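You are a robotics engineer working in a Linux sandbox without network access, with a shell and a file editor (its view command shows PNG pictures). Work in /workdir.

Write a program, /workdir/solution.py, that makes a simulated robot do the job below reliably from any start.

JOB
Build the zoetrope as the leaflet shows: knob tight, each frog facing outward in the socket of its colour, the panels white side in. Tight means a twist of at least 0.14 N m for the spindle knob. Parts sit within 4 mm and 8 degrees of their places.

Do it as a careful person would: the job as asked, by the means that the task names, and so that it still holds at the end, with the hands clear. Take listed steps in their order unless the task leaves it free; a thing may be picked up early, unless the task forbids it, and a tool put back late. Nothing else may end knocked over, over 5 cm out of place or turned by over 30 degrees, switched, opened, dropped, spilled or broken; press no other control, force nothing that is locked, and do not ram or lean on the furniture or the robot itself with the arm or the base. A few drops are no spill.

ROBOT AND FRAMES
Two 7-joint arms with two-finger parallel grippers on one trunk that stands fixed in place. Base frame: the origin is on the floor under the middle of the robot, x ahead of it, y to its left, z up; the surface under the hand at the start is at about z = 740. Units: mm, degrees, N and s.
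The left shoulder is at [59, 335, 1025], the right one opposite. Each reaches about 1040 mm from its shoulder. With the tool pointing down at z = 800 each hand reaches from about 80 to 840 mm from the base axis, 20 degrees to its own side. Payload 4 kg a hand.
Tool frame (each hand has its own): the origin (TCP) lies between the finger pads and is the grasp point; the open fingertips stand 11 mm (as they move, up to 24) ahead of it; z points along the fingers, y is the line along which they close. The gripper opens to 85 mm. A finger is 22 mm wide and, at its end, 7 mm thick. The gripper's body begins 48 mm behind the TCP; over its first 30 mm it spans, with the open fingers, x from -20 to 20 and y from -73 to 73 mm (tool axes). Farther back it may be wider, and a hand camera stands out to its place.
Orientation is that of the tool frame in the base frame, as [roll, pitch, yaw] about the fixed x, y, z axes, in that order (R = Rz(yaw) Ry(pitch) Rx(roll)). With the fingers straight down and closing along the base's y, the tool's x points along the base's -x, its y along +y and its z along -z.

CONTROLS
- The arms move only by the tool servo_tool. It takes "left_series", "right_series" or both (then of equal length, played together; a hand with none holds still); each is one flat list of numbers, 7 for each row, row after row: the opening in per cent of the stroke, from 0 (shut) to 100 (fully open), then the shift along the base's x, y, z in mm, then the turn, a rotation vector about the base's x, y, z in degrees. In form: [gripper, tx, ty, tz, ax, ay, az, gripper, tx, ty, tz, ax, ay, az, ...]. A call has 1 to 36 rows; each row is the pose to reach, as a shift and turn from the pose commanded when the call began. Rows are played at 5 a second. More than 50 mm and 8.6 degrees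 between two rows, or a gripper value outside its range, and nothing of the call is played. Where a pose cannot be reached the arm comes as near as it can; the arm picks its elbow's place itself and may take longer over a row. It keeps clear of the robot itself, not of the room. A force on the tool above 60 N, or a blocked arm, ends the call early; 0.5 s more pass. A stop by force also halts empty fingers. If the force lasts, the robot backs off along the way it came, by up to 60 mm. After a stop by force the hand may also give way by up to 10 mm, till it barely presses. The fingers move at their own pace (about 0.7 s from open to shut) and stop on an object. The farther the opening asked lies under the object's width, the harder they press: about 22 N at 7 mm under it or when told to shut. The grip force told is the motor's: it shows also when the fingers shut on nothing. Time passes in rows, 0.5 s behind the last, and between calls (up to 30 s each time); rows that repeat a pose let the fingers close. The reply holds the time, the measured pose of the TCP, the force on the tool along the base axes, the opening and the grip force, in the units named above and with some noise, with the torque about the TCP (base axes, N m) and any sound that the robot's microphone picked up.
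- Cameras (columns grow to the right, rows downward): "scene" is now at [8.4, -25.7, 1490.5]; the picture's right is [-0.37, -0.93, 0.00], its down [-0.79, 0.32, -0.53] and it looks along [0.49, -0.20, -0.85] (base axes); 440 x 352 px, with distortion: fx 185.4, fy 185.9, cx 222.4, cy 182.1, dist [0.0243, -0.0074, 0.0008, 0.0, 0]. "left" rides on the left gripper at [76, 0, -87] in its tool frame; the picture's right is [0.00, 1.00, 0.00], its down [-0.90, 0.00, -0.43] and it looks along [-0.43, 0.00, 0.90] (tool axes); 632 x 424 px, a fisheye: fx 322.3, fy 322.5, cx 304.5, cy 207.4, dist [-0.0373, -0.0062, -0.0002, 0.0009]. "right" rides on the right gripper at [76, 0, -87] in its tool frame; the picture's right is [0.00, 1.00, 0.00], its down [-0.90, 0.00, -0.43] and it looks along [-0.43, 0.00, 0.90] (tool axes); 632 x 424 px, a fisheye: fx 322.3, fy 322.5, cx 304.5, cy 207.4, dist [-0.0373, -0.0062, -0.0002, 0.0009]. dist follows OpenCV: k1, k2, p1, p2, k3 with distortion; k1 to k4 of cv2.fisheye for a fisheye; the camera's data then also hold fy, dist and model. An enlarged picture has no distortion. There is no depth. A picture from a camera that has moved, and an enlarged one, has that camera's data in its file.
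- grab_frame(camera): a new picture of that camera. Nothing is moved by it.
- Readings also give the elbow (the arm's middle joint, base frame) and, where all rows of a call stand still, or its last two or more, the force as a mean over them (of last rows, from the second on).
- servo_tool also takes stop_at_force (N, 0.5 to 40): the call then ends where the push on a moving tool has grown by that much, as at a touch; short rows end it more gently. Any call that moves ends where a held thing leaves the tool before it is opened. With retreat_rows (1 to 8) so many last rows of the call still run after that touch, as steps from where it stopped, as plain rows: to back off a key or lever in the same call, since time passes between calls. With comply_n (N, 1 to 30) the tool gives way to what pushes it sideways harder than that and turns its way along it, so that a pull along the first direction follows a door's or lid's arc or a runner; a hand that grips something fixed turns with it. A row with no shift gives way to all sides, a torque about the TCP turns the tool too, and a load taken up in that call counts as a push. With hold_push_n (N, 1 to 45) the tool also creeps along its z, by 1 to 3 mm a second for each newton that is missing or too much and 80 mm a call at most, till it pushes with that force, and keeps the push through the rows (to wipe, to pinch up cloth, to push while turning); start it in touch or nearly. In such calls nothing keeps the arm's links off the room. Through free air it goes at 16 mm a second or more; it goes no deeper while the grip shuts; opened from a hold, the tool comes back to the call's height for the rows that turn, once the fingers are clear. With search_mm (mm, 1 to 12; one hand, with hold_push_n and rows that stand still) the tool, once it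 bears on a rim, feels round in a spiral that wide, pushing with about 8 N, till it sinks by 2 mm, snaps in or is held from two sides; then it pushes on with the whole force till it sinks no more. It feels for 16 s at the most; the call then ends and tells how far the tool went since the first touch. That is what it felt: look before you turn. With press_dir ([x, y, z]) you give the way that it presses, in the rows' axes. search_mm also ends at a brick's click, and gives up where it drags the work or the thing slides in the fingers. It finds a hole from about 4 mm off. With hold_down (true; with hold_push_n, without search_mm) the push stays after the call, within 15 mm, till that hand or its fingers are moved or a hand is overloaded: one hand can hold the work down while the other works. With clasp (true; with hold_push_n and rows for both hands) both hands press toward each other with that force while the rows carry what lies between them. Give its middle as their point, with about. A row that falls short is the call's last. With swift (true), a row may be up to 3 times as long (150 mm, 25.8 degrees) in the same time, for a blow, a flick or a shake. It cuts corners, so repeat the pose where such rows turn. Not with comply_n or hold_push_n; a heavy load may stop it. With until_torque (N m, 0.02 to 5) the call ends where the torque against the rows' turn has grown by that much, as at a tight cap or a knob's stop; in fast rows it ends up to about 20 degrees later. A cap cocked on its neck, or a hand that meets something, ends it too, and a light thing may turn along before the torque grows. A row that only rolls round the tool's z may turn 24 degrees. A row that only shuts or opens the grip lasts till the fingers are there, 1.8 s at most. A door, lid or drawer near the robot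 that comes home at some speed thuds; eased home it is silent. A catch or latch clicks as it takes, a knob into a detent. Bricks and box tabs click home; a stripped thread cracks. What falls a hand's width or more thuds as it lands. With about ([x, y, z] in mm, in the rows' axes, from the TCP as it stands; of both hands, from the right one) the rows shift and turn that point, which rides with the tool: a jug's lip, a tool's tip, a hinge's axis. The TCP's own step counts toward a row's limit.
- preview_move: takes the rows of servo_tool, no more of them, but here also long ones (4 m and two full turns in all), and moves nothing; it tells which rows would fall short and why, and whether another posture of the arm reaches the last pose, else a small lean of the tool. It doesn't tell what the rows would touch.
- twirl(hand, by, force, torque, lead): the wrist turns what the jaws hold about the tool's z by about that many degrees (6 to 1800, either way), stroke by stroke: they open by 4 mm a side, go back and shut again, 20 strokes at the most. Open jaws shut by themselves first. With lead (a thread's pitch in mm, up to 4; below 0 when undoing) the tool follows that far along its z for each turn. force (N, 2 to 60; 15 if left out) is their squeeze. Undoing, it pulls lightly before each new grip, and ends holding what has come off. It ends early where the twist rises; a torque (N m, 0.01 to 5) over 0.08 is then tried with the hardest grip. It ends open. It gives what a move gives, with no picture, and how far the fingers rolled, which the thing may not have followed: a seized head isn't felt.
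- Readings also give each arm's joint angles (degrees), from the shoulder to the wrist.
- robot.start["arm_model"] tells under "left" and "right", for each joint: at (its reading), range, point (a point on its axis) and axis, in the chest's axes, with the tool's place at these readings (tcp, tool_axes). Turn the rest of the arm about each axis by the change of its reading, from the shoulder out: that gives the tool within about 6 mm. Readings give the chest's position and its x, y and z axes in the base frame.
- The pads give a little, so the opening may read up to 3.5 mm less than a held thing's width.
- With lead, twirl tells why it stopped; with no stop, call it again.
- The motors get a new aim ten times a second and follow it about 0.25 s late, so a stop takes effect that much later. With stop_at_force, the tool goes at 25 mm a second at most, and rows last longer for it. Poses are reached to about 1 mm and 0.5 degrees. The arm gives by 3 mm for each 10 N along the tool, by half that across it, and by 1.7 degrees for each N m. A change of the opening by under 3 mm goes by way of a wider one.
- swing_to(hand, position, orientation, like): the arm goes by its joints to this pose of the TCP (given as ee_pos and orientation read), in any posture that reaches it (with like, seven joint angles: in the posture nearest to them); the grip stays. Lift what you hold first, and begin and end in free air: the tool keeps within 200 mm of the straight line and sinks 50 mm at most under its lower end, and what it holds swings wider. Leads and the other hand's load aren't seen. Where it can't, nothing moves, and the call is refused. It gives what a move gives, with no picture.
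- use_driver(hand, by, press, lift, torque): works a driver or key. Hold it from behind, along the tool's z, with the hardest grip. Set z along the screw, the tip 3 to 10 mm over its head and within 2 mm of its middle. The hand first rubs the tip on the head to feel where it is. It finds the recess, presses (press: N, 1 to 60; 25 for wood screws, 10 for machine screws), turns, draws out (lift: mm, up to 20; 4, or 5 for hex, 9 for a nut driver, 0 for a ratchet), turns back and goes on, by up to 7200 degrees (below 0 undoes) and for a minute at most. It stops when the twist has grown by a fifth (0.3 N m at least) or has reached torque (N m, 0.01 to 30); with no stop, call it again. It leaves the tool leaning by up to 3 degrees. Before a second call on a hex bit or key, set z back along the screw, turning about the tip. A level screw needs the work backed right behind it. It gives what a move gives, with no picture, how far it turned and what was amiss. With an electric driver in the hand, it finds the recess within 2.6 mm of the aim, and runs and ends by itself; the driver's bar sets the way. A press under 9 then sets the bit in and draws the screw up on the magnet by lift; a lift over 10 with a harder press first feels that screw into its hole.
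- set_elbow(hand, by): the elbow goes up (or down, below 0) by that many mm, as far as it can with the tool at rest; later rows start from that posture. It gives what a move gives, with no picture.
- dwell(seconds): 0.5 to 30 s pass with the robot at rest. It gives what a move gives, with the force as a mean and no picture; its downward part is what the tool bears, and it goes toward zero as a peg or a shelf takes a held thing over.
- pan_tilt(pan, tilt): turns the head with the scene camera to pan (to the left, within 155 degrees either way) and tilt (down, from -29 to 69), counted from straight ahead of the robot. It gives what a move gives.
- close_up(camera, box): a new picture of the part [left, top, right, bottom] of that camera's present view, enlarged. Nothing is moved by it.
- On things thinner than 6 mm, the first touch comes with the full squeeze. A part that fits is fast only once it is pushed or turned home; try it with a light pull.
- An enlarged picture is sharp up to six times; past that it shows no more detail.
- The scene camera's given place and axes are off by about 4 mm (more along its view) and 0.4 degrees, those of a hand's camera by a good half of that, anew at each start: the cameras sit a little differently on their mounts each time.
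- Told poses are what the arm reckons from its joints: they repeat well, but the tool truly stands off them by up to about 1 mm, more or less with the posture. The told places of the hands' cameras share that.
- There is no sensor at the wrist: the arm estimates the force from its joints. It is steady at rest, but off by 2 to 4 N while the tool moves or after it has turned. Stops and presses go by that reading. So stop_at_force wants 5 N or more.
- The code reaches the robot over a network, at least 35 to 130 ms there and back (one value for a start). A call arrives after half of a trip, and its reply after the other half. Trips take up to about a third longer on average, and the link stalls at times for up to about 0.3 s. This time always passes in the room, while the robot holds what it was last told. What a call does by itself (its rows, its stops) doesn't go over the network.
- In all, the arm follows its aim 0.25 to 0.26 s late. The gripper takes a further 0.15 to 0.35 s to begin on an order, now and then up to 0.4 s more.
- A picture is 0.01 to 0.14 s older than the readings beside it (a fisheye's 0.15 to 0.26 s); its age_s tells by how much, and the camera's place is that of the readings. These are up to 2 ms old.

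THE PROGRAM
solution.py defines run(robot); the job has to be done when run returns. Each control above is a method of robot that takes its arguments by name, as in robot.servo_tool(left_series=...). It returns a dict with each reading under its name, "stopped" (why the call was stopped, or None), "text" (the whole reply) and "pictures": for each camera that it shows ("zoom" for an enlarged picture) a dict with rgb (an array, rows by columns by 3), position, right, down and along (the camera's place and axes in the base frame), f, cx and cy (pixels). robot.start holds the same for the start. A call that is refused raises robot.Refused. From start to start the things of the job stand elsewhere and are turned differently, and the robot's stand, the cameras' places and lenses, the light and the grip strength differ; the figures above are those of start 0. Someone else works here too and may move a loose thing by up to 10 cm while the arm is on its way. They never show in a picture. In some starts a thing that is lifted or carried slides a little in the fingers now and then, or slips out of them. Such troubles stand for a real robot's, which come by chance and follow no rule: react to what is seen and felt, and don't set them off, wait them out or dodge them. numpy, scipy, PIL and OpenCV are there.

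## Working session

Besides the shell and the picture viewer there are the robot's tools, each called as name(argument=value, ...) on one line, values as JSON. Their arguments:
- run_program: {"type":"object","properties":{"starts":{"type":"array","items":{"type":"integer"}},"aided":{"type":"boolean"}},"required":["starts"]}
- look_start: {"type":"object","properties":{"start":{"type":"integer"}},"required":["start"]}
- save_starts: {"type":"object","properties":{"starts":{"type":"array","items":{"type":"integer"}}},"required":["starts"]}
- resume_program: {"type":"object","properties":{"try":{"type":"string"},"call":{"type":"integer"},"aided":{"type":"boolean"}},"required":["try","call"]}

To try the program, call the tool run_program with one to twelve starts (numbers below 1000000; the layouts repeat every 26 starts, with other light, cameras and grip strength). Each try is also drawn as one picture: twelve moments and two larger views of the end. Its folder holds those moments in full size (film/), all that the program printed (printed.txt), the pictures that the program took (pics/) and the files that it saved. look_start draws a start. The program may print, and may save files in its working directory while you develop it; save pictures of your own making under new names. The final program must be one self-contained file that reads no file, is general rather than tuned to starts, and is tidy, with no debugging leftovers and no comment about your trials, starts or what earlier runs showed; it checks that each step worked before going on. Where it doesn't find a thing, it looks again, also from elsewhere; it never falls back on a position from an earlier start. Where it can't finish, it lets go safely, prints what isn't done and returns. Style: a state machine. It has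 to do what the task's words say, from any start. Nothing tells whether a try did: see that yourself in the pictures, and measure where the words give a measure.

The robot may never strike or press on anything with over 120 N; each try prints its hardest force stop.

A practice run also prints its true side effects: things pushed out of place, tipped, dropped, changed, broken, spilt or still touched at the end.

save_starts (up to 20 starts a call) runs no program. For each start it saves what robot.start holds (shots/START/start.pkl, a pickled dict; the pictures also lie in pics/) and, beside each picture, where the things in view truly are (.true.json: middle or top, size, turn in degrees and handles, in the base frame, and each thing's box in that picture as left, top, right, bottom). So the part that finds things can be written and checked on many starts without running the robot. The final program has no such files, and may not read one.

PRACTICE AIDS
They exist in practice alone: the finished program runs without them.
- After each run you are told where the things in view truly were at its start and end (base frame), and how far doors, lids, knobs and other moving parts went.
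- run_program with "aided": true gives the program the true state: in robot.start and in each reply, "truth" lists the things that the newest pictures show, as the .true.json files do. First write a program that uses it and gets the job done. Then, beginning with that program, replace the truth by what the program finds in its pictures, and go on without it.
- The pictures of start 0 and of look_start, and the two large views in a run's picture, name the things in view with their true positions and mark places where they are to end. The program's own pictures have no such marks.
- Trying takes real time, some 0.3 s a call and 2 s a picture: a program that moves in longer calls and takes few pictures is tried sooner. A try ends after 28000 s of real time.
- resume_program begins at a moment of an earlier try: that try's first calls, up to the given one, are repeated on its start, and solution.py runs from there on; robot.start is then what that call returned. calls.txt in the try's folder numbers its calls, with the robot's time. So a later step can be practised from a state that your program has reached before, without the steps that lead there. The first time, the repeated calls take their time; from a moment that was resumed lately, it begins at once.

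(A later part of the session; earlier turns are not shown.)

```bash
cd /workdir; cat src/30_parts*
```

```text
# --------------------------------------------------------------------------
# The things on the table, each in its own frame: origin under its middle, z up
# --------------------------------------------------------------------------

TABLE, BOARD = 740.0, 11.0
STATIONS = [Pose.upright((0, 0, 0), 45 * k) for k in range(8)]

Grasp = namedtuple("Grasp", "tool opening width cost leeway")


def pinch(point, yaw, pitch, depth, opening, width, cost=0.0, leeway=4.5):
    """A grasp whose fingertips reach past a point by this depth and shut to this width, within the leeway."""
    axes = fingers_down(yaw, pitch)
    return Grasp(Pose(axes, np.add(point, axes[:, 2] * (depth - tip_ahead(width)))), opening, width, cost, leeway)


def flanks(radius, low, high, bearing, count):
    """The two sides of an upright cylinder seen from this bearing."""
    return np.concatenate([segment(level(bearing + side) * radius + UP * low,
                                   level(bearing + side) * radius + UP * high, count) for side in (90, -90)])


class Thing:
    """Something with a pose (None while unknown), edges to fit and solids to keep clear of."""

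    name = ""
    pose = None
    lines = solids = None

    def edges(self, pose, view):
        return self.lines


class Board(Thing):
    name = "platter's board"
    lines = rectangle(153, 139, BOARD, 16, 16)
    solids = solid((-153, 153), (-139, 139), (-20, BOARD))


class Rack(Thing):
    """The board with the panels' row of slots along its x and eight small holders beside them."""

    name = "rack"
    SLOTS = [Pose(p=(38 * (k - 3.5), 0, BOARD)) for k in range(8)]
    HOLDERS = [Pose(p=(x, y, BOARD)) for x in (-111, -37, 37, 111) for y in (-100, -175)]
    lines = np.concatenate([placed(Pose(p=-87.5 * EY), Board.lines)]
                           + [placed(holder, rectangle(8, 8, 12, 2, 2)) for holder in HOLDERS]
                           + [segment(slot((0, y, 55)), slot((0, y, 100)), 3) for slot in SLOTS for y in (-38, 38)])
    solids = np.concatenate([moved(Pose(p=-87.5 * EY), Board.solids)]
                            + [solid((-8, 8), (-8, 8), (0, 12), frame=holder) for holder in HOLDERS]
                            + [solid((-6, 6), (-42, 42), (0, 14), frame=slot) for slot in SLOTS])


class Leaflet(Thing):
    """A tent card; the origin is the middle of its front edge."""

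    name = "leaflet"
    PAPER = (1.01, 1.0, 0.96)
    FACE = Pose(turn(-60 * EY)) @ Pose(p=151 * EX)
    CLOUD = FACE(block(np.linspace(-155, 155, 9), np.linspace(-215, 215, 13), [0]))
    lines = placed(FACE, rectangle(151, 210.5, 0, 14, 18))
    solids = np.concatenate([solid((-151, 151), (-211, 211), (-40, 0), frame=FACE),
                             solid((140, 305), (-211, 211), (0, 262))])


class Foot(Thing):
    name = "foot"
    RADIUS, COLLAR, SPINDLE = 87.0, 32.0, 82.0
    COLLAR_CLOUD = np.concatenate([arc(26, 20, 16)[:, 0], arc(26, COLLAR, 16)[:, 0]])
    lines = np.concatenate([arc(RADIUS, 15, 36, 0, 220), arc(RADIUS, 3, 14, 180, 100), arc(22.7, COLLAR, 16)])
    solids = np.concatenate([post(RADIUS, 0, 15), post(65, 0, 22), post(23, 0, COLLAR), post(4, 0, SPINDLE)])

    def edges(self, pose, view):
        bearing = heading(pose.inv()(view.pose.p))
        return np.concatenate([arc(self.RADIUS, 15, 40, bearing + 180, 220), arc(22.7, self.COLLAR, 30, bearing, 240),
                               flanks(3.95, self.COLLAR, 72, bearing, 10), arc(2.0, self.SPINDLE, 10)])


class Part(Thing):
    """A thing that is built in.

    clouds are its convex pieces and body is a set of balls that fills it. All
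    of it lies within size of its middle, and it is held at its handle. It goes
    into its seat along its z, by travel from where it enters. A fit with at
    least the merit sure counts as having found it. misses are the places where
    it was looked for in vain, and barred are the arms that found no way to it.
    """

    clouds = body = middle = handle = station = None
    size, travel, sure = 0.0, 0.0, 0.0
    merit, setbacks = 0.0, 0
    misses = barred = ()
    fitted = False

    @property
    def place(self):
        return self.pose(self.middle)

    def grasps(self):
        """The grasps, in its own frame, with which it can be built in."""
        raise NotImplementedError

    def spare_grasps(self):
        """Grasps that leave room for the other hand to take it over."""
        return []

    def rough_grasps(self):
        """Grasps from above, however it lies now, that will do for moving it to a free place."""
        points, found = self.pose(self.body[:, :3] + self.body[:, 3:] * globe(40)[:, None]).reshape(-1, 3), []
        for yaw, pitch, depth in itertools.product(range(0, 360, 15), (0, -25, 25), (8, 3)):
            along, across, _ = ((points - self.place) @ fingers_down(yaw)).T
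            low, high = np.sort(across[abs(along) < 11])[[0, -1]]
            middle, width = self.place + fingers_down(yaw)[:, 1] * (low + high) / 2, round(high - low)
            if width < STROKE / 2:
                grasp = pinch(middle, yaw, pitch, depth, width + 10, width, (width - depth) / 3, 10)
                found.append(grasp._replace(tool=self.pose.inv() @ grasp.tool))
        return found

    def lowest(self, pose):
        return min(pose(cloud)[:, 2].min() for cloud in self.clouds)


class Platter(Part):
    name = "platter"
    RADIUS, FLOOR, RIM, HUB = 119.0, 6.0, 22.0, 40.0
    SOCKETS = [station @ Pose(p=(66, 0, 6)) for station in STATIONS]
    SLOTS = [station @ Pose.upright((106, 0, 6), 180) for station in STATIONS]
    SOCKET = block((-12, 12), (-12, 12), (0, 12))
    SOCKET_LINES = np.concatenate([rectangle(10.85, 10.85, 11, 6, 6), rectangle(5.75, 5.75, 11, 3, 3)])
    SLOT_LINES = rectangle(5.3, 41.3, 16, 2, 12)
    HUB_GRASP = pinch(UP * HUB, 0, 0, 10, 42, 31.8)
    middle = handle = UP * 20
    size, travel, sure = 120.0, 50.0, 0.45

    def __init__(self):
        self.lines = np.concatenate([placed(socket, self.SOCKET_LINES) for socket in self.SOCKETS]
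                                    + [placed(slot, self.SLOT_LINES) for slot in self.SLOTS])
        self.solids = np.concatenate([post(self.RADIUS, 0, self.FLOOR), post(16, 0, self.HUB)]
                                     + [solid((-11, 11), (-11, 11), (0, 11), frame=socket) for socket in self.SOCKETS]
                                     + [solid((-5.3, 5.3), (-42, 42), (0, 16), frame=slot) for slot in self.SLOTS])
        self.clouds = [np.concatenate([arc(self.RADIUS, z, 40)[:, 0] for z in (0, self.RIM)])]
        centres = np.concatenate([arc(radius, 11, radius // 3)[:, 0] for radius in (108, 80, 50, 25)])
        self.body = np.c_[centres, np.full(len(centres), 11.0)]

    def grasps(self):
        return [pinch(UP * self.HUB, yaw, 0, 28, 58, 31.8) for yaw in np.arange(22.5, 360, 45)]


class Knob(Part):
    """A knurled nut with a closed cap on top and a neck below."""

    name, tints = "knob", ("brass", "yellow")
    middle = handle = UP * 16.5
    size, travel, sure = 25.0, 9.0, 0.55
    LEAD, HEIGHT = 1.25, 26.0
    PROFILE = ((13.6, 9.6), (13.7, 22.0), (13.5, 23.0), (8.25, HEIGHT))
    UPPER_RINGS, LOWER_RINGS = [(8.25, HEIGHT), (12.5, 23.75)], [(7.6, 0.4), (4.3, 0), (3.4, 1.5)]
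    clouds = [np.concatenate([arc(radius, z, 60)[:, 0] for radius, z in PROFILE]),
              np.concatenate([arc(7.9, z, 40)[:, 0] for z in (0.4, 10)])]
    solids = np.concatenate([post(13.7, 9.5, 26), post(7.7, 0, 10)])
    body = np.array([(0, 0, 16.5, 14), (0, 0, 7, 7.5)])

    def edges(self, pose, view):
        above = unit(pose.inv()(view.pose.p))[2]
        rings = self.UPPER_RINGS if above > 0.3 else self.LOWER_RINGS if above < -0.3 else []
        return np.concatenate([silhouette(self.clouds, pose, view, 2.0)] + [arc(*ring, 20) for ring in rings])

    def grasps(self):
        return [pinch(self.middle, yaw, 0, depth, opening, 27.8, (45 - opening + 6 - depth) / 4)
                for yaw in range(0, 360, 20) for depth, opening in ((6, 45), (6, 37), (2, 37))]

    def spare_grasps(self):
        return [pinch(UP * z, yaw, pitch, depth, 29, 15.4) for yaw in range(0, 360, 15)
                for pitch, z, depth in ((180, 0, 7.5), (90, -3.5, 7), (-90, -3.5, 7))]


class Frog(Part):
    """A frog on a square stem, looking along its x. Each colour shows another moment of the hop."""

    PITCHES = (0, 14, 12, 6, 0, -6, -12, -10)
    STEMS = (27.1, 35.7, 47.9, 58.6, 63.5, 57.2, 46.0, 33.9)
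    LEGS = (6.75, 8.1, 10.25, 10.5, 10.2, 10.25, 10.1, 8.0)
    TRUNK = np.array([15.3, 12.35, 9.45])
    size, travel, sure = 50.0, 11.0, 0.7

    def __init__(self, station):
        self.station, self.colour = station, COLOURS[station]
        self.name = f"{self.colour} frog"
        self.tints = ("yellow", "brass") if self.colour == "yellow" else (self.colour,)
        stem, leg = self.STEMS[station], self.LEGS[station]
        self.middle = self.handle = np.array([0.9, 0, stem])
        self.trunk = trunk = Pose(turn(-EY * self.PITCHES[station]), self.middle)
        self.skin = [trunk(lump(0, self.TRUNK, 900, 3.2)), block((-4, 4), (-4, 4), (0, stem))]
        self.eyes = []
        self.solids = [solid((-4, 4), (-4, 4), (0, stem)), solid((-15.3, 15.3), (-12.4, 12.4), (-10, 9.5), 8, trunk)]
        beads = [(x, y, 0, 9.5) for x in (-6, 6) for y in (-3.2, 3.2)]
        for side in (-1, 1):
            self.skin += [trunk(lump((10.5, 9 * side, -7.9), (3.8, 2.85, 4.5), 120)),
                          trunk(lump((-9, 10.5 * side, -leg), (9, 4.2, leg), 300))]
            self.eyes += [trunk(lump((8, 7 * side, 10.7), 4.7, 200))]
            self.solids += [solid((-17, -1), 10.5 * side + np.array([-4, 4]), (1 - 2 * leg, 0), 4, trunk),
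                            moved(trunk @ Pose(p=(8, 7 * side, 0)), post(4.7, 0, 15.2))]
            beads += [(-9 + x, 10.5 * side, z * (leg - 4) - leg, 4.2) for x, z in ((-5, 0), (4, 0), (0, -1), (0, 0))]
            beads += [(10.5, 9 * side, -8.5, 3.6)]
        beads = np.array(beads + [(8, -7, 10.7, 4.7), (8, 7, 10.7, 4.7)])
        self.body = np.r_[balls((0, 0), (0, 0), (0, stem - 5), 4.5), np.c_[trunk(beads[:, :3]), beads[:, 3]]]
        self.clouds, self.solids = self.skin + self.eyes, np.concatenate(self.solids)
        self.bare = min(cloud[:, 2].min() for cloud in self.skin[2:])

    def behind_trunk(self, points, eye):
        sight = points + np.arange(0, 32, 2.0)[:, None, None] * unit(eye - points)
        return np.linalg.norm(self.trunk.inv()(sight) / self.TRUNK, 3.2, -1).min(0) < 1.02

    def skin_edges(self, pose, view, lookalikes=()):
        """The outline of the skin, except in front of things of the same colour."""
        return silhouette(self.skin, pose, view, 1.6, self.eyes + [pose.inv()(cloud) for cloud in lookalikes])

    def edges(self, pose, view, lookalikes=()):
        rims = silhouette(self.eyes, pose, view, 1.6)
        rims = rims[~self.behind_trunk(rims[:, 0], pose.inv()(view.pose.p))]
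        return np.r_[self.skin_edges(pose, view, lookalikes), rims]

    def grasps(self):
        return [pinch(self.middle, yaw, pitch, 10, width + play, width, cost + more + (17 - play) / 4)
                for yaw, width, cost in ((0, 26.5, 0), (180, 26.5, 0), (90, 33, 7), (270, 33, 7))
                for pitch, more in ((0, 0), (15, 2), (30, 6), (-15, 7), (-30, 14)) for play in (17, 10)]

    def spare_grasps(self):
        highest = max(5.0, self.bare - 15)
        found = []
        for yaw, pitch, depth in itertools.product(range(0, 360, 15), range(-180, 180, 15), (7, 4.5, 2.5, 1)):
            if abs(pitch) >= 60:
                cost = abs(wrap(yaw, 90)) / 10 + abs(abs(pitch) - 90) / 30 + (7 - depth) / 2
                found += [pinch(UP * z, yaw, pitch, depth, 22, 8, cost + (highest - z) / 8)
                          for z in np.arange(highest, -3, -6.0)]
        return found


class Panel(Part):
    """A panel whose white side looks along its x. Its two ends are alike."""

    HALF, HEIGHT = 38.0, 100.0
    middle, handle = UP * 50, UP * 92
    size, travel, sure = 72.0, 16.0, 0.5
    CORNERS = np.array([(0, -HALF, 0), (0, HALF, 0), (0, HALF, HEIGHT), (0, -HALF, HEIGHT)])
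    WHITE = placed(Pose(turn(90 * EY), middle), rectangle(48, 36, 2, 12, 12))
    clouds = [block((-2, 2), (-HALF, HALF), (0, HEIGHT))]
    solids = solid((-2, 2), (-HALF, HALF), (0, HEIGHT))
    body = balls((0, 0), (-HALF, HALF), (0, HEIGHT), 5.0)

    def __init__(self, number):
        self.name = f"panel {number + 1}"
        self.rack_pose = None

    def sunk(self, pose):
        """Up to what height a slot may hide it."""
        return self.travel if pose.tilt < 15 and pose.p[2] < TABLE + Foot.COLLAR + Platter.RIM else -np.inf

    def profile(self, eye):
        """The corners that show, in their order, from a point in its plane; none from any other point."""
        if abs(unit(eye - self.middle)[0]) > 0.1:
            return []
        corners = self.CORNERS[np.argsort(np.cross(unit(self.CORNERS - eye), self.middle - eye)[:, 0])]
        return corners[((eye - corners) * (corners - self.middle) > 0).any(1)]

    def edges(self, pose, view):
        """Seen edge on, its corners count much."""
        eye = pose.inv()(view.pose.p)
        edges = np.concatenate([silhouette(self.clouds, pose, view, 3.0)]
                               + [segment(corner - EX, corner + EX, 16) for corner in self.profile(eye)]
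                               + [self.WHITE] * int(unit(eye - self.middle)[0] > 0.1))
        return edges[edges[:, 0, 2] > self.sunk(pose)]

    def grasps(self):
        return [pinch(self.handle, yaw, pitch, 13, 20, 4, pitch / 4, 2) for yaw in (90, 270) for pitch in (0, 12, 24)]

    def spare_grasps(self):
        across = [pinch(UP * z, yaw, side * 90 + lean, depth, STROKE, 2 * self.HALF,
                        abs(z - 50) / 8 + abs(lean) / 5 + (8 - depth) / 2)
                  for z in (50, 35, 20) for yaw in (0, 180) for side in (-1, 1) for lean in (0, -20, 20, -40, 40)
                  for depth in (8, 4, 0.7)]
        pinches = [pinch((0, self.HALF * np.sin(np.radians(yaw)) * side, z), yaw, pitch, 20, 22, 4, leeway=2)
                   for yaw in (90, 270) for side, z, pitch in ((0, 0, 180), (1, 35, 90), (-1, 35, -90),
                                                               (1, 0, 135), (-1, 0, -135))]
        return across + pinches


def finger_boxes(opening):
    """The fingers in the tool frame, as spans along x, y and z and the size of balls to fill them."""
    tip, inner = tip_ahead(opening), opening / 2
    return [(xs, sorted(side * np.array(ys)), zs, radius) for side in (-1, 1) for xs, ys, zs, radius in (
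        ((-11, 11), (inner, inner + 6.5), (tip - 37.5, tip), 3.25),
        ((-8, 8), (inner + 4, inner + 13.5), (tip - 45, tip - 7), 4.75),
        ((-19, 19), (inner + 2, inner + 32), (-75, tip - 41), 9))]


def jaw_boxes(opening):
    """The fingers and the gripper's body."""
    return finger_boxes(opening) + [
        ((-20, 20), (-46, 46), (-100, -48), 13), ((-20, 20), (-73, 73), (-100, -68), 13),
        ((-55, -30), (-17, 17), (-122, -80), 12), ((-38, 38), (-38, 38), (-175, -97), 25)]


def gripper_boxes(opening):
    """The fingers, the gripper's body, the camera and the wrist."""
    return jaw_boxes(opening) + [((63, 97), (-17, 17), (-117, -83), 12), ((30, 80), (-45, 45), (-175, -128), 20),
                                 ((-48, 48), (-48, 48), (-370, -150), 48)]


@functools.lru_cache(None)
def gripper_body(opening):
    return np.concatenate([balls(*box) for box in gripper_boxes(opening)])


def gripper_solids(opening):
    return np.concatenate([solid(*box[:3]) for box in gripper_boxes(opening)])


def pad_points(width):
    """Points on the grey sides of the fingers' pads that face the hand camera, in the tool frame."""
    across = width / 2 + np.arange(2, 6)
    return block([11], np.r_[across, -across], tip_ahead(width) - np.arange(10, 34, 2))


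def finger_edges(side, width):
    """The edges of one finger's pad, in the tool frame, as the hand camera sees them."""
    tip, inner = tip_ahead(width), width / 2
    lines = [((11, 6.5, -6), (11, 6.5, -37.4), 10), ((9.7, 0.8, -1.65), (9.7, 5.7, -1.65), 8),
             ((4, 0, 0), (-4, 0, 0), 6), ((-11, 0, -7), (-11, 0, -24), 10),
             ((11, 2.3, -37.45), (11, 5.7, -37.45), 3)]
    return np.concatenate([segment(*((np.add(end, (0, inner, tip)) * (1, side, 1)) for end in (a, b)), count)
                           for a, b, count in lines])
```

```bash
cd /workdir; cat src/60_machine*
```

```text
# --------------------------------------------------------------------------
# The state machine
# --------------------------------------------------------------------------

TIGHT = 0.14        # N m that the knob must take.
PATIENCE = 8        # Setbacks after which a part is given up.
SLACK = 4.0         # A part that bears on something within so much of its seat's bottom is taken to be in.
MISREADINGS = (ValueError, IndexError, ArithmeticError, cv2.error)


class State(Enum):
    PREPARE = auto()
    SURVEY = auto()
    CHOOSE = auto()
    SEARCH = auto()
    LOCATE = auto()
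    PLAN = auto()
    SPIN = auto()
    PICK = auto()
    SET_ASIDE = auto()
    HAND_OVER = auto()
    CARRY = auto()
    INSERT = auto()
    TIGHTEN = auto()
    RELEASE = auto()
    INSPECT = auto()
    RECOVER = auto()
    FINISH = auto()
    DONE = auto()


AFTER_PICK = {Way.DIRECT: State.CARRY, Way.HANDED: State.HAND_OVER, Way.ASIDE: State.SET_ASIDE}


class Builder:
    """Each state is the method of its name; it returns the next state, or raises a Setback."""

    def __init__(self, robot):
        self.rig, self.scene = Rig(robot), Scene()
        self.planner = Planner(self.rig, self.scene)
        self.arms = list(self.rig.arms.values())
        self.arm = self.rig.arms["right"]
        self.part = None            # The part that is worked on,
        self.aside = False          # whether it is only to be moved out of the way,
        self.plans = []             # the ways to do so, the chosen one first,
        self.held = None            # and its pose in the tool frame while self.arm holds it.
        self.surveyed, self.inspected = False, True
        self.setbacks = 0

    def run(self):
        state = State.PREPARE
        while state is not State.DONE:
            state = self.step(state)
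        missing = [part.name for part in self.scene.parts if not part.fitted]
        print(f"Not done: {', '.join(missing)}." if missing else "The zoetrope is built.")

    def step(self, state):
        try:
            return getattr(self, state.name.lower())()
        except (Setback, self.rig.robot.Refused) + MISREADINGS as trouble:
            print(f"{state.name.lower()}: {trouble}")
            return {State.RECOVER: State.CHOOSE, State.FINISH: State.DONE}.get(state, State.RECOVER)

    # Moves and looks that several states share.

    def load(self, arm):
        """The part that an arm holds and its pose in the tool frame, if any."""
        return (self.part, self.held) if self.held and arm is self.arm else ()

    def go(self, arm, courses):
        """Takes an arm to the start of the first course of poses that it can follow; returns that course's number."""
        for number, course in enumerate(courses):
            rows = self.planner.route(arm, course[0], *self.load(arm))
            if rows and arm.can_follow(rows, course[1:]):
                arm.follow(rows)
                return number
        if arm.parked or not courses:
            raise NoWay(f"the {arm.side} arm finds no way")
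        self.park(arm)
        return self.go(arm, courses)

    def park(self, arm):
        if not arm.parked:
            arm.follow(self.planner.route(arm, arm.park, *self.load(arm)) or arm.way_home())
        if arm.drift > 45:
            arm.swing(arm.park)

    def use(self, arm):
        """Makes room for an arm."""
        self.park(self.rig.other(arm))
        if arm.drift > 90:
            self.park(arm)

    def overview(self):
        """The table from the head camera, drawn as if seen from above at a pixel per mm."""
        for arm in self.arms:
            self.park(arm)
        tiles = [self.rig.head.zoom(block((x - 185, x + 185), (y - 185, y + 185), [TABLE]))
                 for x in (320, 680) for y in (-670, -320, 30, 380)]
        x, y, z = tiles[0].pose.p
        return redrawn(tiles, -EY, -UP, z - TABLE, (620 - y, 950 - x), (1470, 820))

    def look_twice(self, arm, thing, point, distance, radii, baseline=None):
        """Two pictures of a point from a hand camera, showing so much around it."""
        self.use(arm)
        pairs = self.planner.viewpoints(arm, thing, point, distance, baseline)
        second = pairs[self.go(arm, pairs)][1]
        views = [arm.camera.zoom(ball(point, radii[0]))]
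        arm.move(second)
        return views + [arm.camera.zoom(ball(point, radii[1]))]

    def nearest_arm(self, point):
        return min(self.arms, key=lambda arm: abs(norm((point - arm.shoulder)[:2]) - 430) + 80 * arm.parked)

    def look_at_platter(self, arm):
        platter = self.scene.platter
        view = arm.camera.zoom(platter.pose(platter.clouds[0]))
        load = self.part.clouds if self.load(arm) else []
        self.scene.measure_platter([view], [(arm.pose @ self.held)(cloud) for cloud in load])

    def look_at_part(self, arm, expected, how):
        """Measures the part near an expected pose; tells whether it is there."""
        part = self.part
        view = arm.camera.zoom(ball(expected(part.middle), part.size + 8))
        axes = fingers_down(arm.pose.yaw) if arm.pose.tilt > 135 else arm.pose.R
        pose, merit = self.scene.remeasure([view], part, expected, axes, how)
        part.pose = pose if merit > 0.75 * part.sure else expected
        return merit > 0.75 * part.sure

    def look_at_load(self):
        """Measures how the part sits in the hand; tells whether it was made out."""
        arm, part = self.arm, self.part
        if not self.holding():
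            raise Setback(f"the {part.name} is no longer in the hand")
        seen = any(self.look_at_part(arm, arm.pose @ self.held, how) for how in (IN_HAND, TWISTED))
        self.held = arm.pose.inv() @ part.pose
        return seen

    def holding(self):
        return self.held is not None and self.arm.width > 0.4 * self.plans[0].grasp.width

    def take(self, arm, grasp, how):
        """From the standoff: looks at the part once more, closes in and grips. Returns its pose in the tool frame."""
        part, place = self.part, self.part.place
        if not self.look_at_part(arm, part.pose, how) or norm(part.place - place) > 6:
            raise Setback(f"the {part.name} is not where it was")
        tool = part.pose @ grasp.tool
        arm.move(backed(tool, 0.7 * STANDOFF), 8)
        if arm.feel(backed(tool, 5), 8, 4.0):
            raise Setback(f"the fingers met something on the way to the {part.name}")
        if arm.feel(tool, 8):
            arm.move(backed(arm.pose, 1.5))
        arm.grip(0)
        if abs(arm.width - grasp.width) > grasp.leeway:
            raise Setback(f"the fingers shut to {arm.width:.0f} mm, which is not the {part.name}")
        off = arm.pose.inv() @ tool
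        return Pose(turn(turn_vector(off.R) * EY), off.p * (1, 0, 1)) @ grasp.tool.inv()

    def let_go(self, arm, distance=STANDOFF):
        if arm.opening < arm.width - 1:
            arm.grip(arm.width + PLAY)
        arm.move(backed(arm.pose, distance), 10)

    def over_seat(self, height):
        """The tool pose that holds the part so high above the point where it enters its seat."""
        seat = self.planner.seat_for(self.arm, self.part, self.plans[0].station, self.held.inv())
        return seat.shifted(UP * (self.part.travel + height)) @ self.held.inv()

    # The states.

    def prepare(self):
        """Parks the arms, and corrects each hand camera by how it sees its own fingers."""
        for arm in self.arms:
            if arm.width < STROKE - 1:
                arm.grip(STROKE)
            fits = [mount_error(arm.camera.frame(), arm.pose, arm.width)]
            if not arm.parked:
                arm.follow(arm.way_home())
            self.park(arm)
            fits.append(mount_error(arm.camera.frame(), arm.pose, arm.width))
            good = [np.r_[fit.pose.p, turn_vector(fit.pose.R)] for fit in fits if fit.merit > 0.8]
            if not good:
                arm.move(Pose(arm.pose.R, (420, 250 * arm.sign, 1090)))
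                raise Setback(f"the {arm.side} camera does not show the fingers clearly")
            arm.camera.error = Pose().nudged(np.mean(good, 0))
            arm.camera.balance(arm.camera.frame(), arm.pose(pad_points(arm.width)))
        self.rig.call("pan_tilt", pan=-12, tilt=57)
        self.rig.head.frame()
        return State.SURVEY

    def survey(self):
        """Finds everything with the head camera, then measures the foot and the rack from close by."""
        scene, head = self.scene, self.rig.head
        front = head.zoom(ball((700, -130, 900), 370))
        scene.spot_fixture(front, scene.leaflet, (480, 900), (-450, 200), np.arange(-20, 21, 2.5))
        head.balance(front, scene.leaflet.pose(Leaflet.CLOUD), Leaflet.PAPER)
        top = self.overview()
        scene.spot_fixture(top, scene.foot, (230, 750), (-450, 200), [0])
        scene.spot_fixture(top, scene.rack, (300, 700), (40, 480), np.arange(-10, 11, 2))
        scene.fill_rack()
        rough = scene.foot.pose
        self.measure_foot(self.rig.arms["right"])
        shift = (scene.foot.pose.p - rough.p) * (1, 1, 0)
        head.error = head.error.shifted(shift @ head.lens.told.R)
        for seen in (top, scene.leaflet, scene.rack):
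            seen.pose = seen.pose.shifted(shift)
        scene.platter.pose, _ = scene.spot(top, scene.platter)
        if not scene.platter.pose:
            raise Setback("the platter was not found")
        scene.spot_board(top)
        scene.refresh(top)
        views = self.look_twice(self.rig.arms["left"], scene.rack, scene.rack.pose((30, 0, 110)), 230, (190, 190))
        scene.rack.pose, _ = fit_pose(views, scene.rack.edges, scene.rack.pose, (8, 5, 3, 1.5), LEVEL)
        scene.fill_rack()
        for view in views:
            scene.refresh(view)
        self.surveyed = True
        return State.CHOOSE

    def measure_foot(self, arm):
        foot = self.scene.foot
        views = self.look_twice(arm, foot, foot.pose(UP * Foot.COLLAR), 250, (150, 100))
        x, y, _ = foot.pose.p
        rough, _ = find_fixture(views[0], foot, (x - 120, x + 120), (y - 120, y + 120), [0])
        pose, merit = fit_pose(views, foot.edges, rough, (3, 1.5, 0.8), (0, 0, 0.3, 30, 30, 30))
        if merit < 0.35:
            raise Setback("the foot was not found")
        foot.pose = pose

    def choose(self):
        """Picks the next part, in the leaflet's order."""
        scene, planner = self.scene, self.planner
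        if not self.surveyed or self.setbacks > 8 * PATIENCE:
            return State.PREPARE if self.setbacks < 3 else State.FINISH
        if self.held:
            return State.RECOVER
        waiting = []
        for stage in scene.stages:
            waiting = [part for part in stage if not part.fitted and part.setbacks < PATIENCE]
            if waiting or (len(stage) == 1 and not stage[0].fitted):
                break
        self.part = None
        if not self.inspected and waiting in ([], scene.panels):
            return State.INSPECT
        if not waiting:
            return State.FINISH
        blocking = [part for part in scene.small_loose_parts() if not scene.platter.fitted and part.pose
                    and part.setbacks < PATIENCE and planner.in_the_way(part)]
        self.aside = bool(blocking)
        seen = [part for part in blocking or waiting if part.pose]
        if not seen:
            self.part = waiting[0]
            return State.SEARCH
        best = {part: (planner.plans(part, self.aside) or [Plan(90, self.nearest_arm(part.place), None)])[0]
                for part in seen}
        self.part = min(seen, key=lambda part: best[part].cost + 15 * (part.setbacks // 3) + part.middle[2])
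        self.arm = best[self.part].arm
        return State.LOCATE

    def search(self):
        """Looks for a lost part with the head camera, then with the hands from all over the table."""
        scene, part = self.scene, self.part
        top = self.overview()
        scene.refresh(top, part)
        fit = scene.spot(top, part)
        stops = [scene.foot.pose(UP * 110)] + list(scene.rack.pose(block((-80, 190), (30, -250, -600), [110])))
        for point in stops:
            if fit.merit < part.sure:
                with contextlib.suppress(Setback):
                    views = self.look_twice(self.nearest_arm(point), None, point, 200, (160, 160))
                    fit = best_fit([fit] + [scene.spot(view, part) for view in views])
        if fit.merit < part.sure / 3:
            part.setbacks += 2
            raise Setback(f"the {part.name} is nowhere to be seen")
        part.pose, part.merit = fit
        return State.CHOOSE

    def locate(self):
        """Measures the part from two sides with the hand that is to take it; it may turn out to be home."""
        scene, part = self.scene, self.part
        if part is scene.platter and not scene.on_spindle(part):
            self.measure_foot(self.arm)
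        on_edge = isinstance(part, Panel) and abs(part.pose.R[2, 0]) < 0.5
        views = self.look_twice(self.arm, part, part.place, 200 + part.size / 2, (part.size / 2 + 115, part.size + 15),
                                level(part.pose.yaw) if on_edge else None)
        scene.refresh(views[0], part)
        if scene.near_platter(part):
            self.look_at_platter(self.arm)
            nearest = min(scene.stations(part), key=lambda station: norm(scene.seat(part, station).p - part.place))
            if part is not scene.knob and scene.check_seat(views, part, nearest):
                return State.CHOOSE
        fit = scene.measure(views, part)
        if fit.merit < part.sure or norm(fit.pose(part.middle) - part.place) > 25:
            part.misses += (part.place,)
            pose, part.merit = best_fit([scene.weighed(part, fit), scene.spot(views[0], part)])
            part.pose = pose if part.merit > part.sure / 2 else None
            raise Setback(f"the {part.name} is not where it was")
        (part.pose, part.merit), part.misses = fit, ()
        if part is scene.platter and scene.is_home(part, None):
            part.fitted = True
            return State.CHOOSE
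        return State.PLAN

    def plan(self):
        """Decides how to take the part."""
        self.plans = self.planner.plans(self.part, self.aside)
        if not self.plans:
            self.part.barred = ()
            raise Setback(f"there is no way to take the {self.part.name}")
        return State.SPIN if self.plans[0].spin else State.PICK

    def spin(self):
        """Turns the platter by its hub, so that the seat comes into reach."""
        platter, angle = self.scene.platter, self.plans[0].spin
        free = [self.rig.other(self.arm)] if self.held else [self.arm, self.rig.other(self.arm)]
        arm = next((arm for arm in free if self.planner.hub_turns(arm, angle)), free[0])
        tools, half = self.planner.hub_turns(arm, angle), Pose(turn(-UP * angle / 2))
        self.use(arm)
        arm.opening = Platter.HUB_GRASP.opening
        tool = tools[self.go(arm, [[backed(tool, 80), tool, tool @ half, tool @ half @ half] for tool in tools])]
        on_hub = platter.pose.inv() @ tool
        self.look_at_platter(arm)
        tool = platter.pose @ on_hub
        arm.move(backed(tool, 60), 10)
        if arm.feel(tool, 8, 4.0):
            raise Setback("the fingers met something on the way to the hub")
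        arm.grip(Platter.HUB_GRASP.width - 4)
        arm.follow(arm.leg(tool, tool @ half) + arm.leg(tool @ half, tool @ half @ half))
        self.let_go(arm, 80)
        self.scene.place_platter(platter.pose @ Pose(turn(UP * angle)))
        self.look_at_platter(arm)
        self.part.setbacks += 0.5
        return State.CARRY if self.held else State.PLAN

    def pick(self):
        """Takes the part from where it stands or lies."""
        part, plans = self.part, [plan for plan in self.plans if not plan.spin]
        self.arm = arm = plans[0].arm
        own = list({id(plan.grasp): plan for plan in reversed(plans) if plan.arm is arm}.values())
        own = cheapest(own, 8)
        self.use(arm)
        tools = [part.pose @ plan.grasp.tool for plan in own]
        try:
            self.plans = [own[self.go(arm, [[backed(tool, STANDOFF), tool] for tool in tools])]]
        except NoWay:
            part.barred += (arm,)
            return State.PLAN
        arm.grip(self.plans[0].grasp.opening)
        self.held, part.barred = self.take(arm, self.plans[0].grasp, AT_REST), ()
        if part is self.scene.knob and self.scene.platter.fitted and self.scene.on_spindle(part):
            return State.TIGHTEN
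        if arm.feel(arm.pose.shifted(UP * 20), 20, 4.0):
            self.held = None if self.holding() else self.held
            raise Setback(f"the {part.name} does not come free")
        return AFTER_PICK[self.plans[0].way]

    def set_aside(self):
        """Puts the part down, turned as it was, where it is not in the way."""
        arm, part = self.arm, self.part
        part.pose = arm.pose @ self.held
        spots = self.planner.free_spots(arm, part, self.held)
        tools = [spot @ self.held.inv() for spot in spots]
        spot = spots[self.go(arm, [[tool.shifted(UP * 40), tool] for tool in tools])]
        if spot.tilt < 10:
            spot = Pose.upright(spot.p, spot.yaw)
            self.look_at_load()
        tool = spot @ self.held.inv()
        arm.move(tool.shifted(UP * 30), 8)
        arm.feel(tool.shifted(-UP * 6), 6, 1.5)
        part.pose, self.held = arm.pose @ self.held, None
        part.setbacks += 0.5
        self.let_go(arm)
        return State.CHOOSE

    def hand_over(self):
        """Holds the part out to the other hand, which takes it the way that it can be built in."""
        giver, part = self.arm, self.part
        taker = self.rig.other(giver)
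        self.use(giver)
        meetings = self.planner.meetings(giver, part, self.held)
        _, grasp = meetings[self.go(giver, [[pose @ self.held.inv()] for pose, _ in meetings])]
        part.pose = giver.pose @ self.held
        back = backed(part.pose @ grasp.tool, 2 * STANDOFF)
        taker.opening, views = grasp.opening, []
        for side in (-35, 35):
            self.go(taker, [[back.nudged([0, side, 0, 0, 0, 0])]])
            views.append(taker.camera.zoom(ball(part.place, part.size + 15)))
        if not self.holding():
            raise Setback(f"the {part.name} is no longer in the hand")
        fit = self.scene.remeasure(views, part, part.pose, taker.pose.R, OFFERED)
        if isinstance(part, Frog) and fit.merit < 0.85:
            fit = best_fit([fit, find_frog(self.scene.sightings(views, part, part.place))])
        if fit.merit < 0.75 * part.sure:
            raise Setback(f"the {part.name} was not seen in the hand")
        part.pose, self.held = fit.pose, giver.pose.inv() @ fit.pose
        grasps = [grasp for _, grasp in self.planner.takeovers(giver, part, self.held)
                  if taker.room(part.pose @ grasp.tool) > 0]
        tools = [part.pose @ grasp.tool for grasp in grasps]
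        grasp = grasps[self.go(taker, [[backed(tool, STANDOFF), tool] for tool in tools])]
        taker.grip(grasp.opening)
        self.held = self.take(taker, grasp, MEASURED)
        self.arm, self.plans = taker, [Plan(0, taker, grasp)]
        self.let_go(giver, 2 * STANDOFF)
        return State.CARRY

    def carry(self):
        """Brings the part over its seat, and measures both on the way down."""
        arm, part, scene = self.arm, self.part, self.scene
        self.use(arm)
        if part is scene.platter and scene.foot_has_moved(self.rig.head.zoom(ball(scene.foot.pose.p, 220))):
            raise Setback("the foot is not where it was")
        grasp = self.plans[0].grasp._replace(tool=self.held.inv())
        plans = self.planner.with_spin(part, [Plan(0, arm, grasp)], 2.0)
        if not plans:
            raise Setback(f"the {arm.side} arm cannot bring the {part.name} to its seat")
        self.plans = plans
        if plans[0].spin:
            return State.SPIN
        seat = scene.seat(part, plans[0].station)
        beside = -20 * seat.R[:, 0] * isinstance(part, Panel)
        self.go(arm, [[self.over_seat(CRUISE - seat.p[2] - part.travel).shifted(beside), self.over_seat(-part.travel)]])
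        for height in (14, 6):
            if scene.platter.fitted:
                self.look_at_platter(arm)
            self.look_at_load()
            arm.move(self.over_seat(height).shifted(beside * (height > 10)), 10)
        return State.INSERT

    def insert(self):
        """Lowers the part into its seat. If it catches, it is lifted and tried a little to each side."""
        arm, part = self.arm, self.part
        shift, slack = np.zeros(3), SLACK + part.travel * (part is self.scene.knob)
        for bearing in (0, 180, 90, 270, 0):
            height = self.lower(shift, slack)
            if height < slack:
                return State.TIGHTEN if part is self.scene.knob else State.RELEASE
            arm.feel(arm.pose.shifted(UP * max(3.0, part.travel + 5 - height)), 20)
            shift = level(arm.pose.yaw + bearing) * (1.0 if height < part.travel - 1 else 2.4)
        raise Setback(f"the {part.name} ended {height:.0f} mm above its seat")

    def lower(self, shift, slack):
        """Lowers the part, in short steps at first, until it bears on something; returns its height over its seat."""
        arm, part = self.arm, self.part
        seat, bottom = self.scene.seat(part, self.plans[0].station), self.over_seat(-part.travel - 8).shifted(shift)
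        for height in (3.5, 1.0):
            arm.feel(self.over_seat(height).shifted(shift), 7)
        heights = [np.inf]
        while len(heights) < 2 or slack < heights[-1] < heights[-2] - 1:
            if not arm.feel(bottom, 7, max(1.0, part.travel / 25)):
                raise Setback(f"the {part.name} found nothing to bear on")
            heights.append((arm.pose @ self.held).p[2] - seat.p[2])
        if heights[-1] > slack or isinstance(part, Frog):
            if not self.look_at_load():
                raise Setback(f"the {part.name} has turned in the fingers")
        part.pose = arm.pose @ self.held
        return part.pose.p[2] - seat.p[2]

    def tighten(self):
        """Screws the knob down until it stops, and measures the twist that it takes."""
        arm, knob, grasp = self.arm, self.part, self.plans[0].grasp
        self.held = None
        for count in range(8):
            reply = self.rig.call("twirl", hand=arm.side, by=720, lead=Knob.LEAD, torque=1.4 * TIGHT)
            arm.opening, seat = arm.width, self.scene.seat(knob, None)
            arm.move(Pose(fingers_down(arm.pose.yaw), seat(UP * grasp.tool.p[2])))
            rest = knob.pose.p[2] - seat.p[2] - Knob.LEAD * reply["fingers rolled"] / 360
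            if not self.look_at_part(arm, seat.shifted(UP * max(0.0, rest)), SEATED):
                raise Setback("the knob is no longer on the spindle")
            if (reply["stopped"] or count > 2) and self.scene.is_home(knob, None) and self.twist(arm) > 1.2 * TIGHT:
                return State.RELEASE
        raise Setback("the knob does not get tight")

    def twist(self, arm):
        """Turns the knob against its stop with the hardest grip; returns the highest torque that it took."""
        opening, loaded = arm.opening, []
        idle = arm.steady_torque(6)
        arm.grip(0)
        while len(loaded) < 16 and max(loaded, default=idle) - idle < 2 * TIGHT:
            arm.play([arm.pose @ Pose(turn(UP * 3.0))] * 2)
            loaded.append(arm.steady_torque(2))
        arm.grip(opening)
        return max(loaded) - (idle + arm.steady_torque(6)) / 2

    def release(self):
        """Lets go, draws back and looks whether the part stayed home."""
        arm, part, scene = self.arm, self.part, self.scene
        self.held, self.inspected = None, False
        self.let_go(arm, STANDOFF + 30 * (part is scene.platter))
        if isinstance(part, Panel):
            with contextlib.suppress(Setback):
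                arm.move(arm.pose.shifted(50 * part.pose.R[:, 0]), 15)
        if part is not scene.platter:
            self.look_at_platter(arm)
        if not scene.check_seat([arm.camera.zoom(ball(part.place, part.size + 8))], part, self.plans[0].station):
            raise Setback(f"the {part.name} is not seen in its seat")
        scene.place_platter(Pose.upright(scene.platter.pose.p, scene.platter.pose.yaw))
        return State.CHOOSE

    def inspect(self):
        """Looks over all that is built in; a part that is not seen in its seat is taken up again."""
        scene, self.inspected = self.scene, True
        self.arm = self.nearest_arm(scene.platter.place)
        views = self.look_twice(self.arm, scene.platter, scene.platter.pose(UP * 70), 240, (125, 125))
        scene.measure_platter(views, [])
        for part in scene.frogs + scene.panels:
            if part.fitted and not scene.check_seat(views, part, part.station):
                print(f"inspect: the {part.name} is not seen in its seat")
                part.setbacks += 1
        return State.CHOOSE

    def recover(self):
        """Gets the hands clear after a setback. A part that is still held is tried again, then put down."""
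        arm, part = self.arm, self.part
        self.setbacks += 1
        if part:
            part.setbacks += 1
        if self.held and not self.holding():
            part.pose, part.merit, self.held = None, 0.0, None
        for free in self.arms:
            if not free.parked and not self.load(free):
                self.let_go(free, STANDOFF * (free.pose.p[2] < CRUISE + 180))
        if not self.held:
            return State.SEARCH if part and not part.pose and part.setbacks < PATIENCE else State.CHOOSE
        if part.setbacks > PATIENCE + 2:
            return State.FINISH
        arm.move(raised(arm.pose, laden(arm.width, part, self.held), CRUISE), 10)
        if part is self.scene.platter or part.setbacks >= PATIENCE or int(part.setbacks) % 4 == 3:
            return State.SET_ASIDE
        return AFTER_PICK[self.plans[0].way]

    def finish(self):
        """Lowers and lets go of whatever is still held, and takes both hands away."""
        if self.holding():
            while not self.arm.feel(self.arm.pose.shifted(-UP * 60), 7, 4.0) and self.arm.pose.p[2] > TABLE + 30:
                pass
            self.held = None
            self.let_go(self.arm)
        for arm in self.arms:
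            self.park(arm)
        return State.DONE


def run(robot):
    Builder(robot).run()
```

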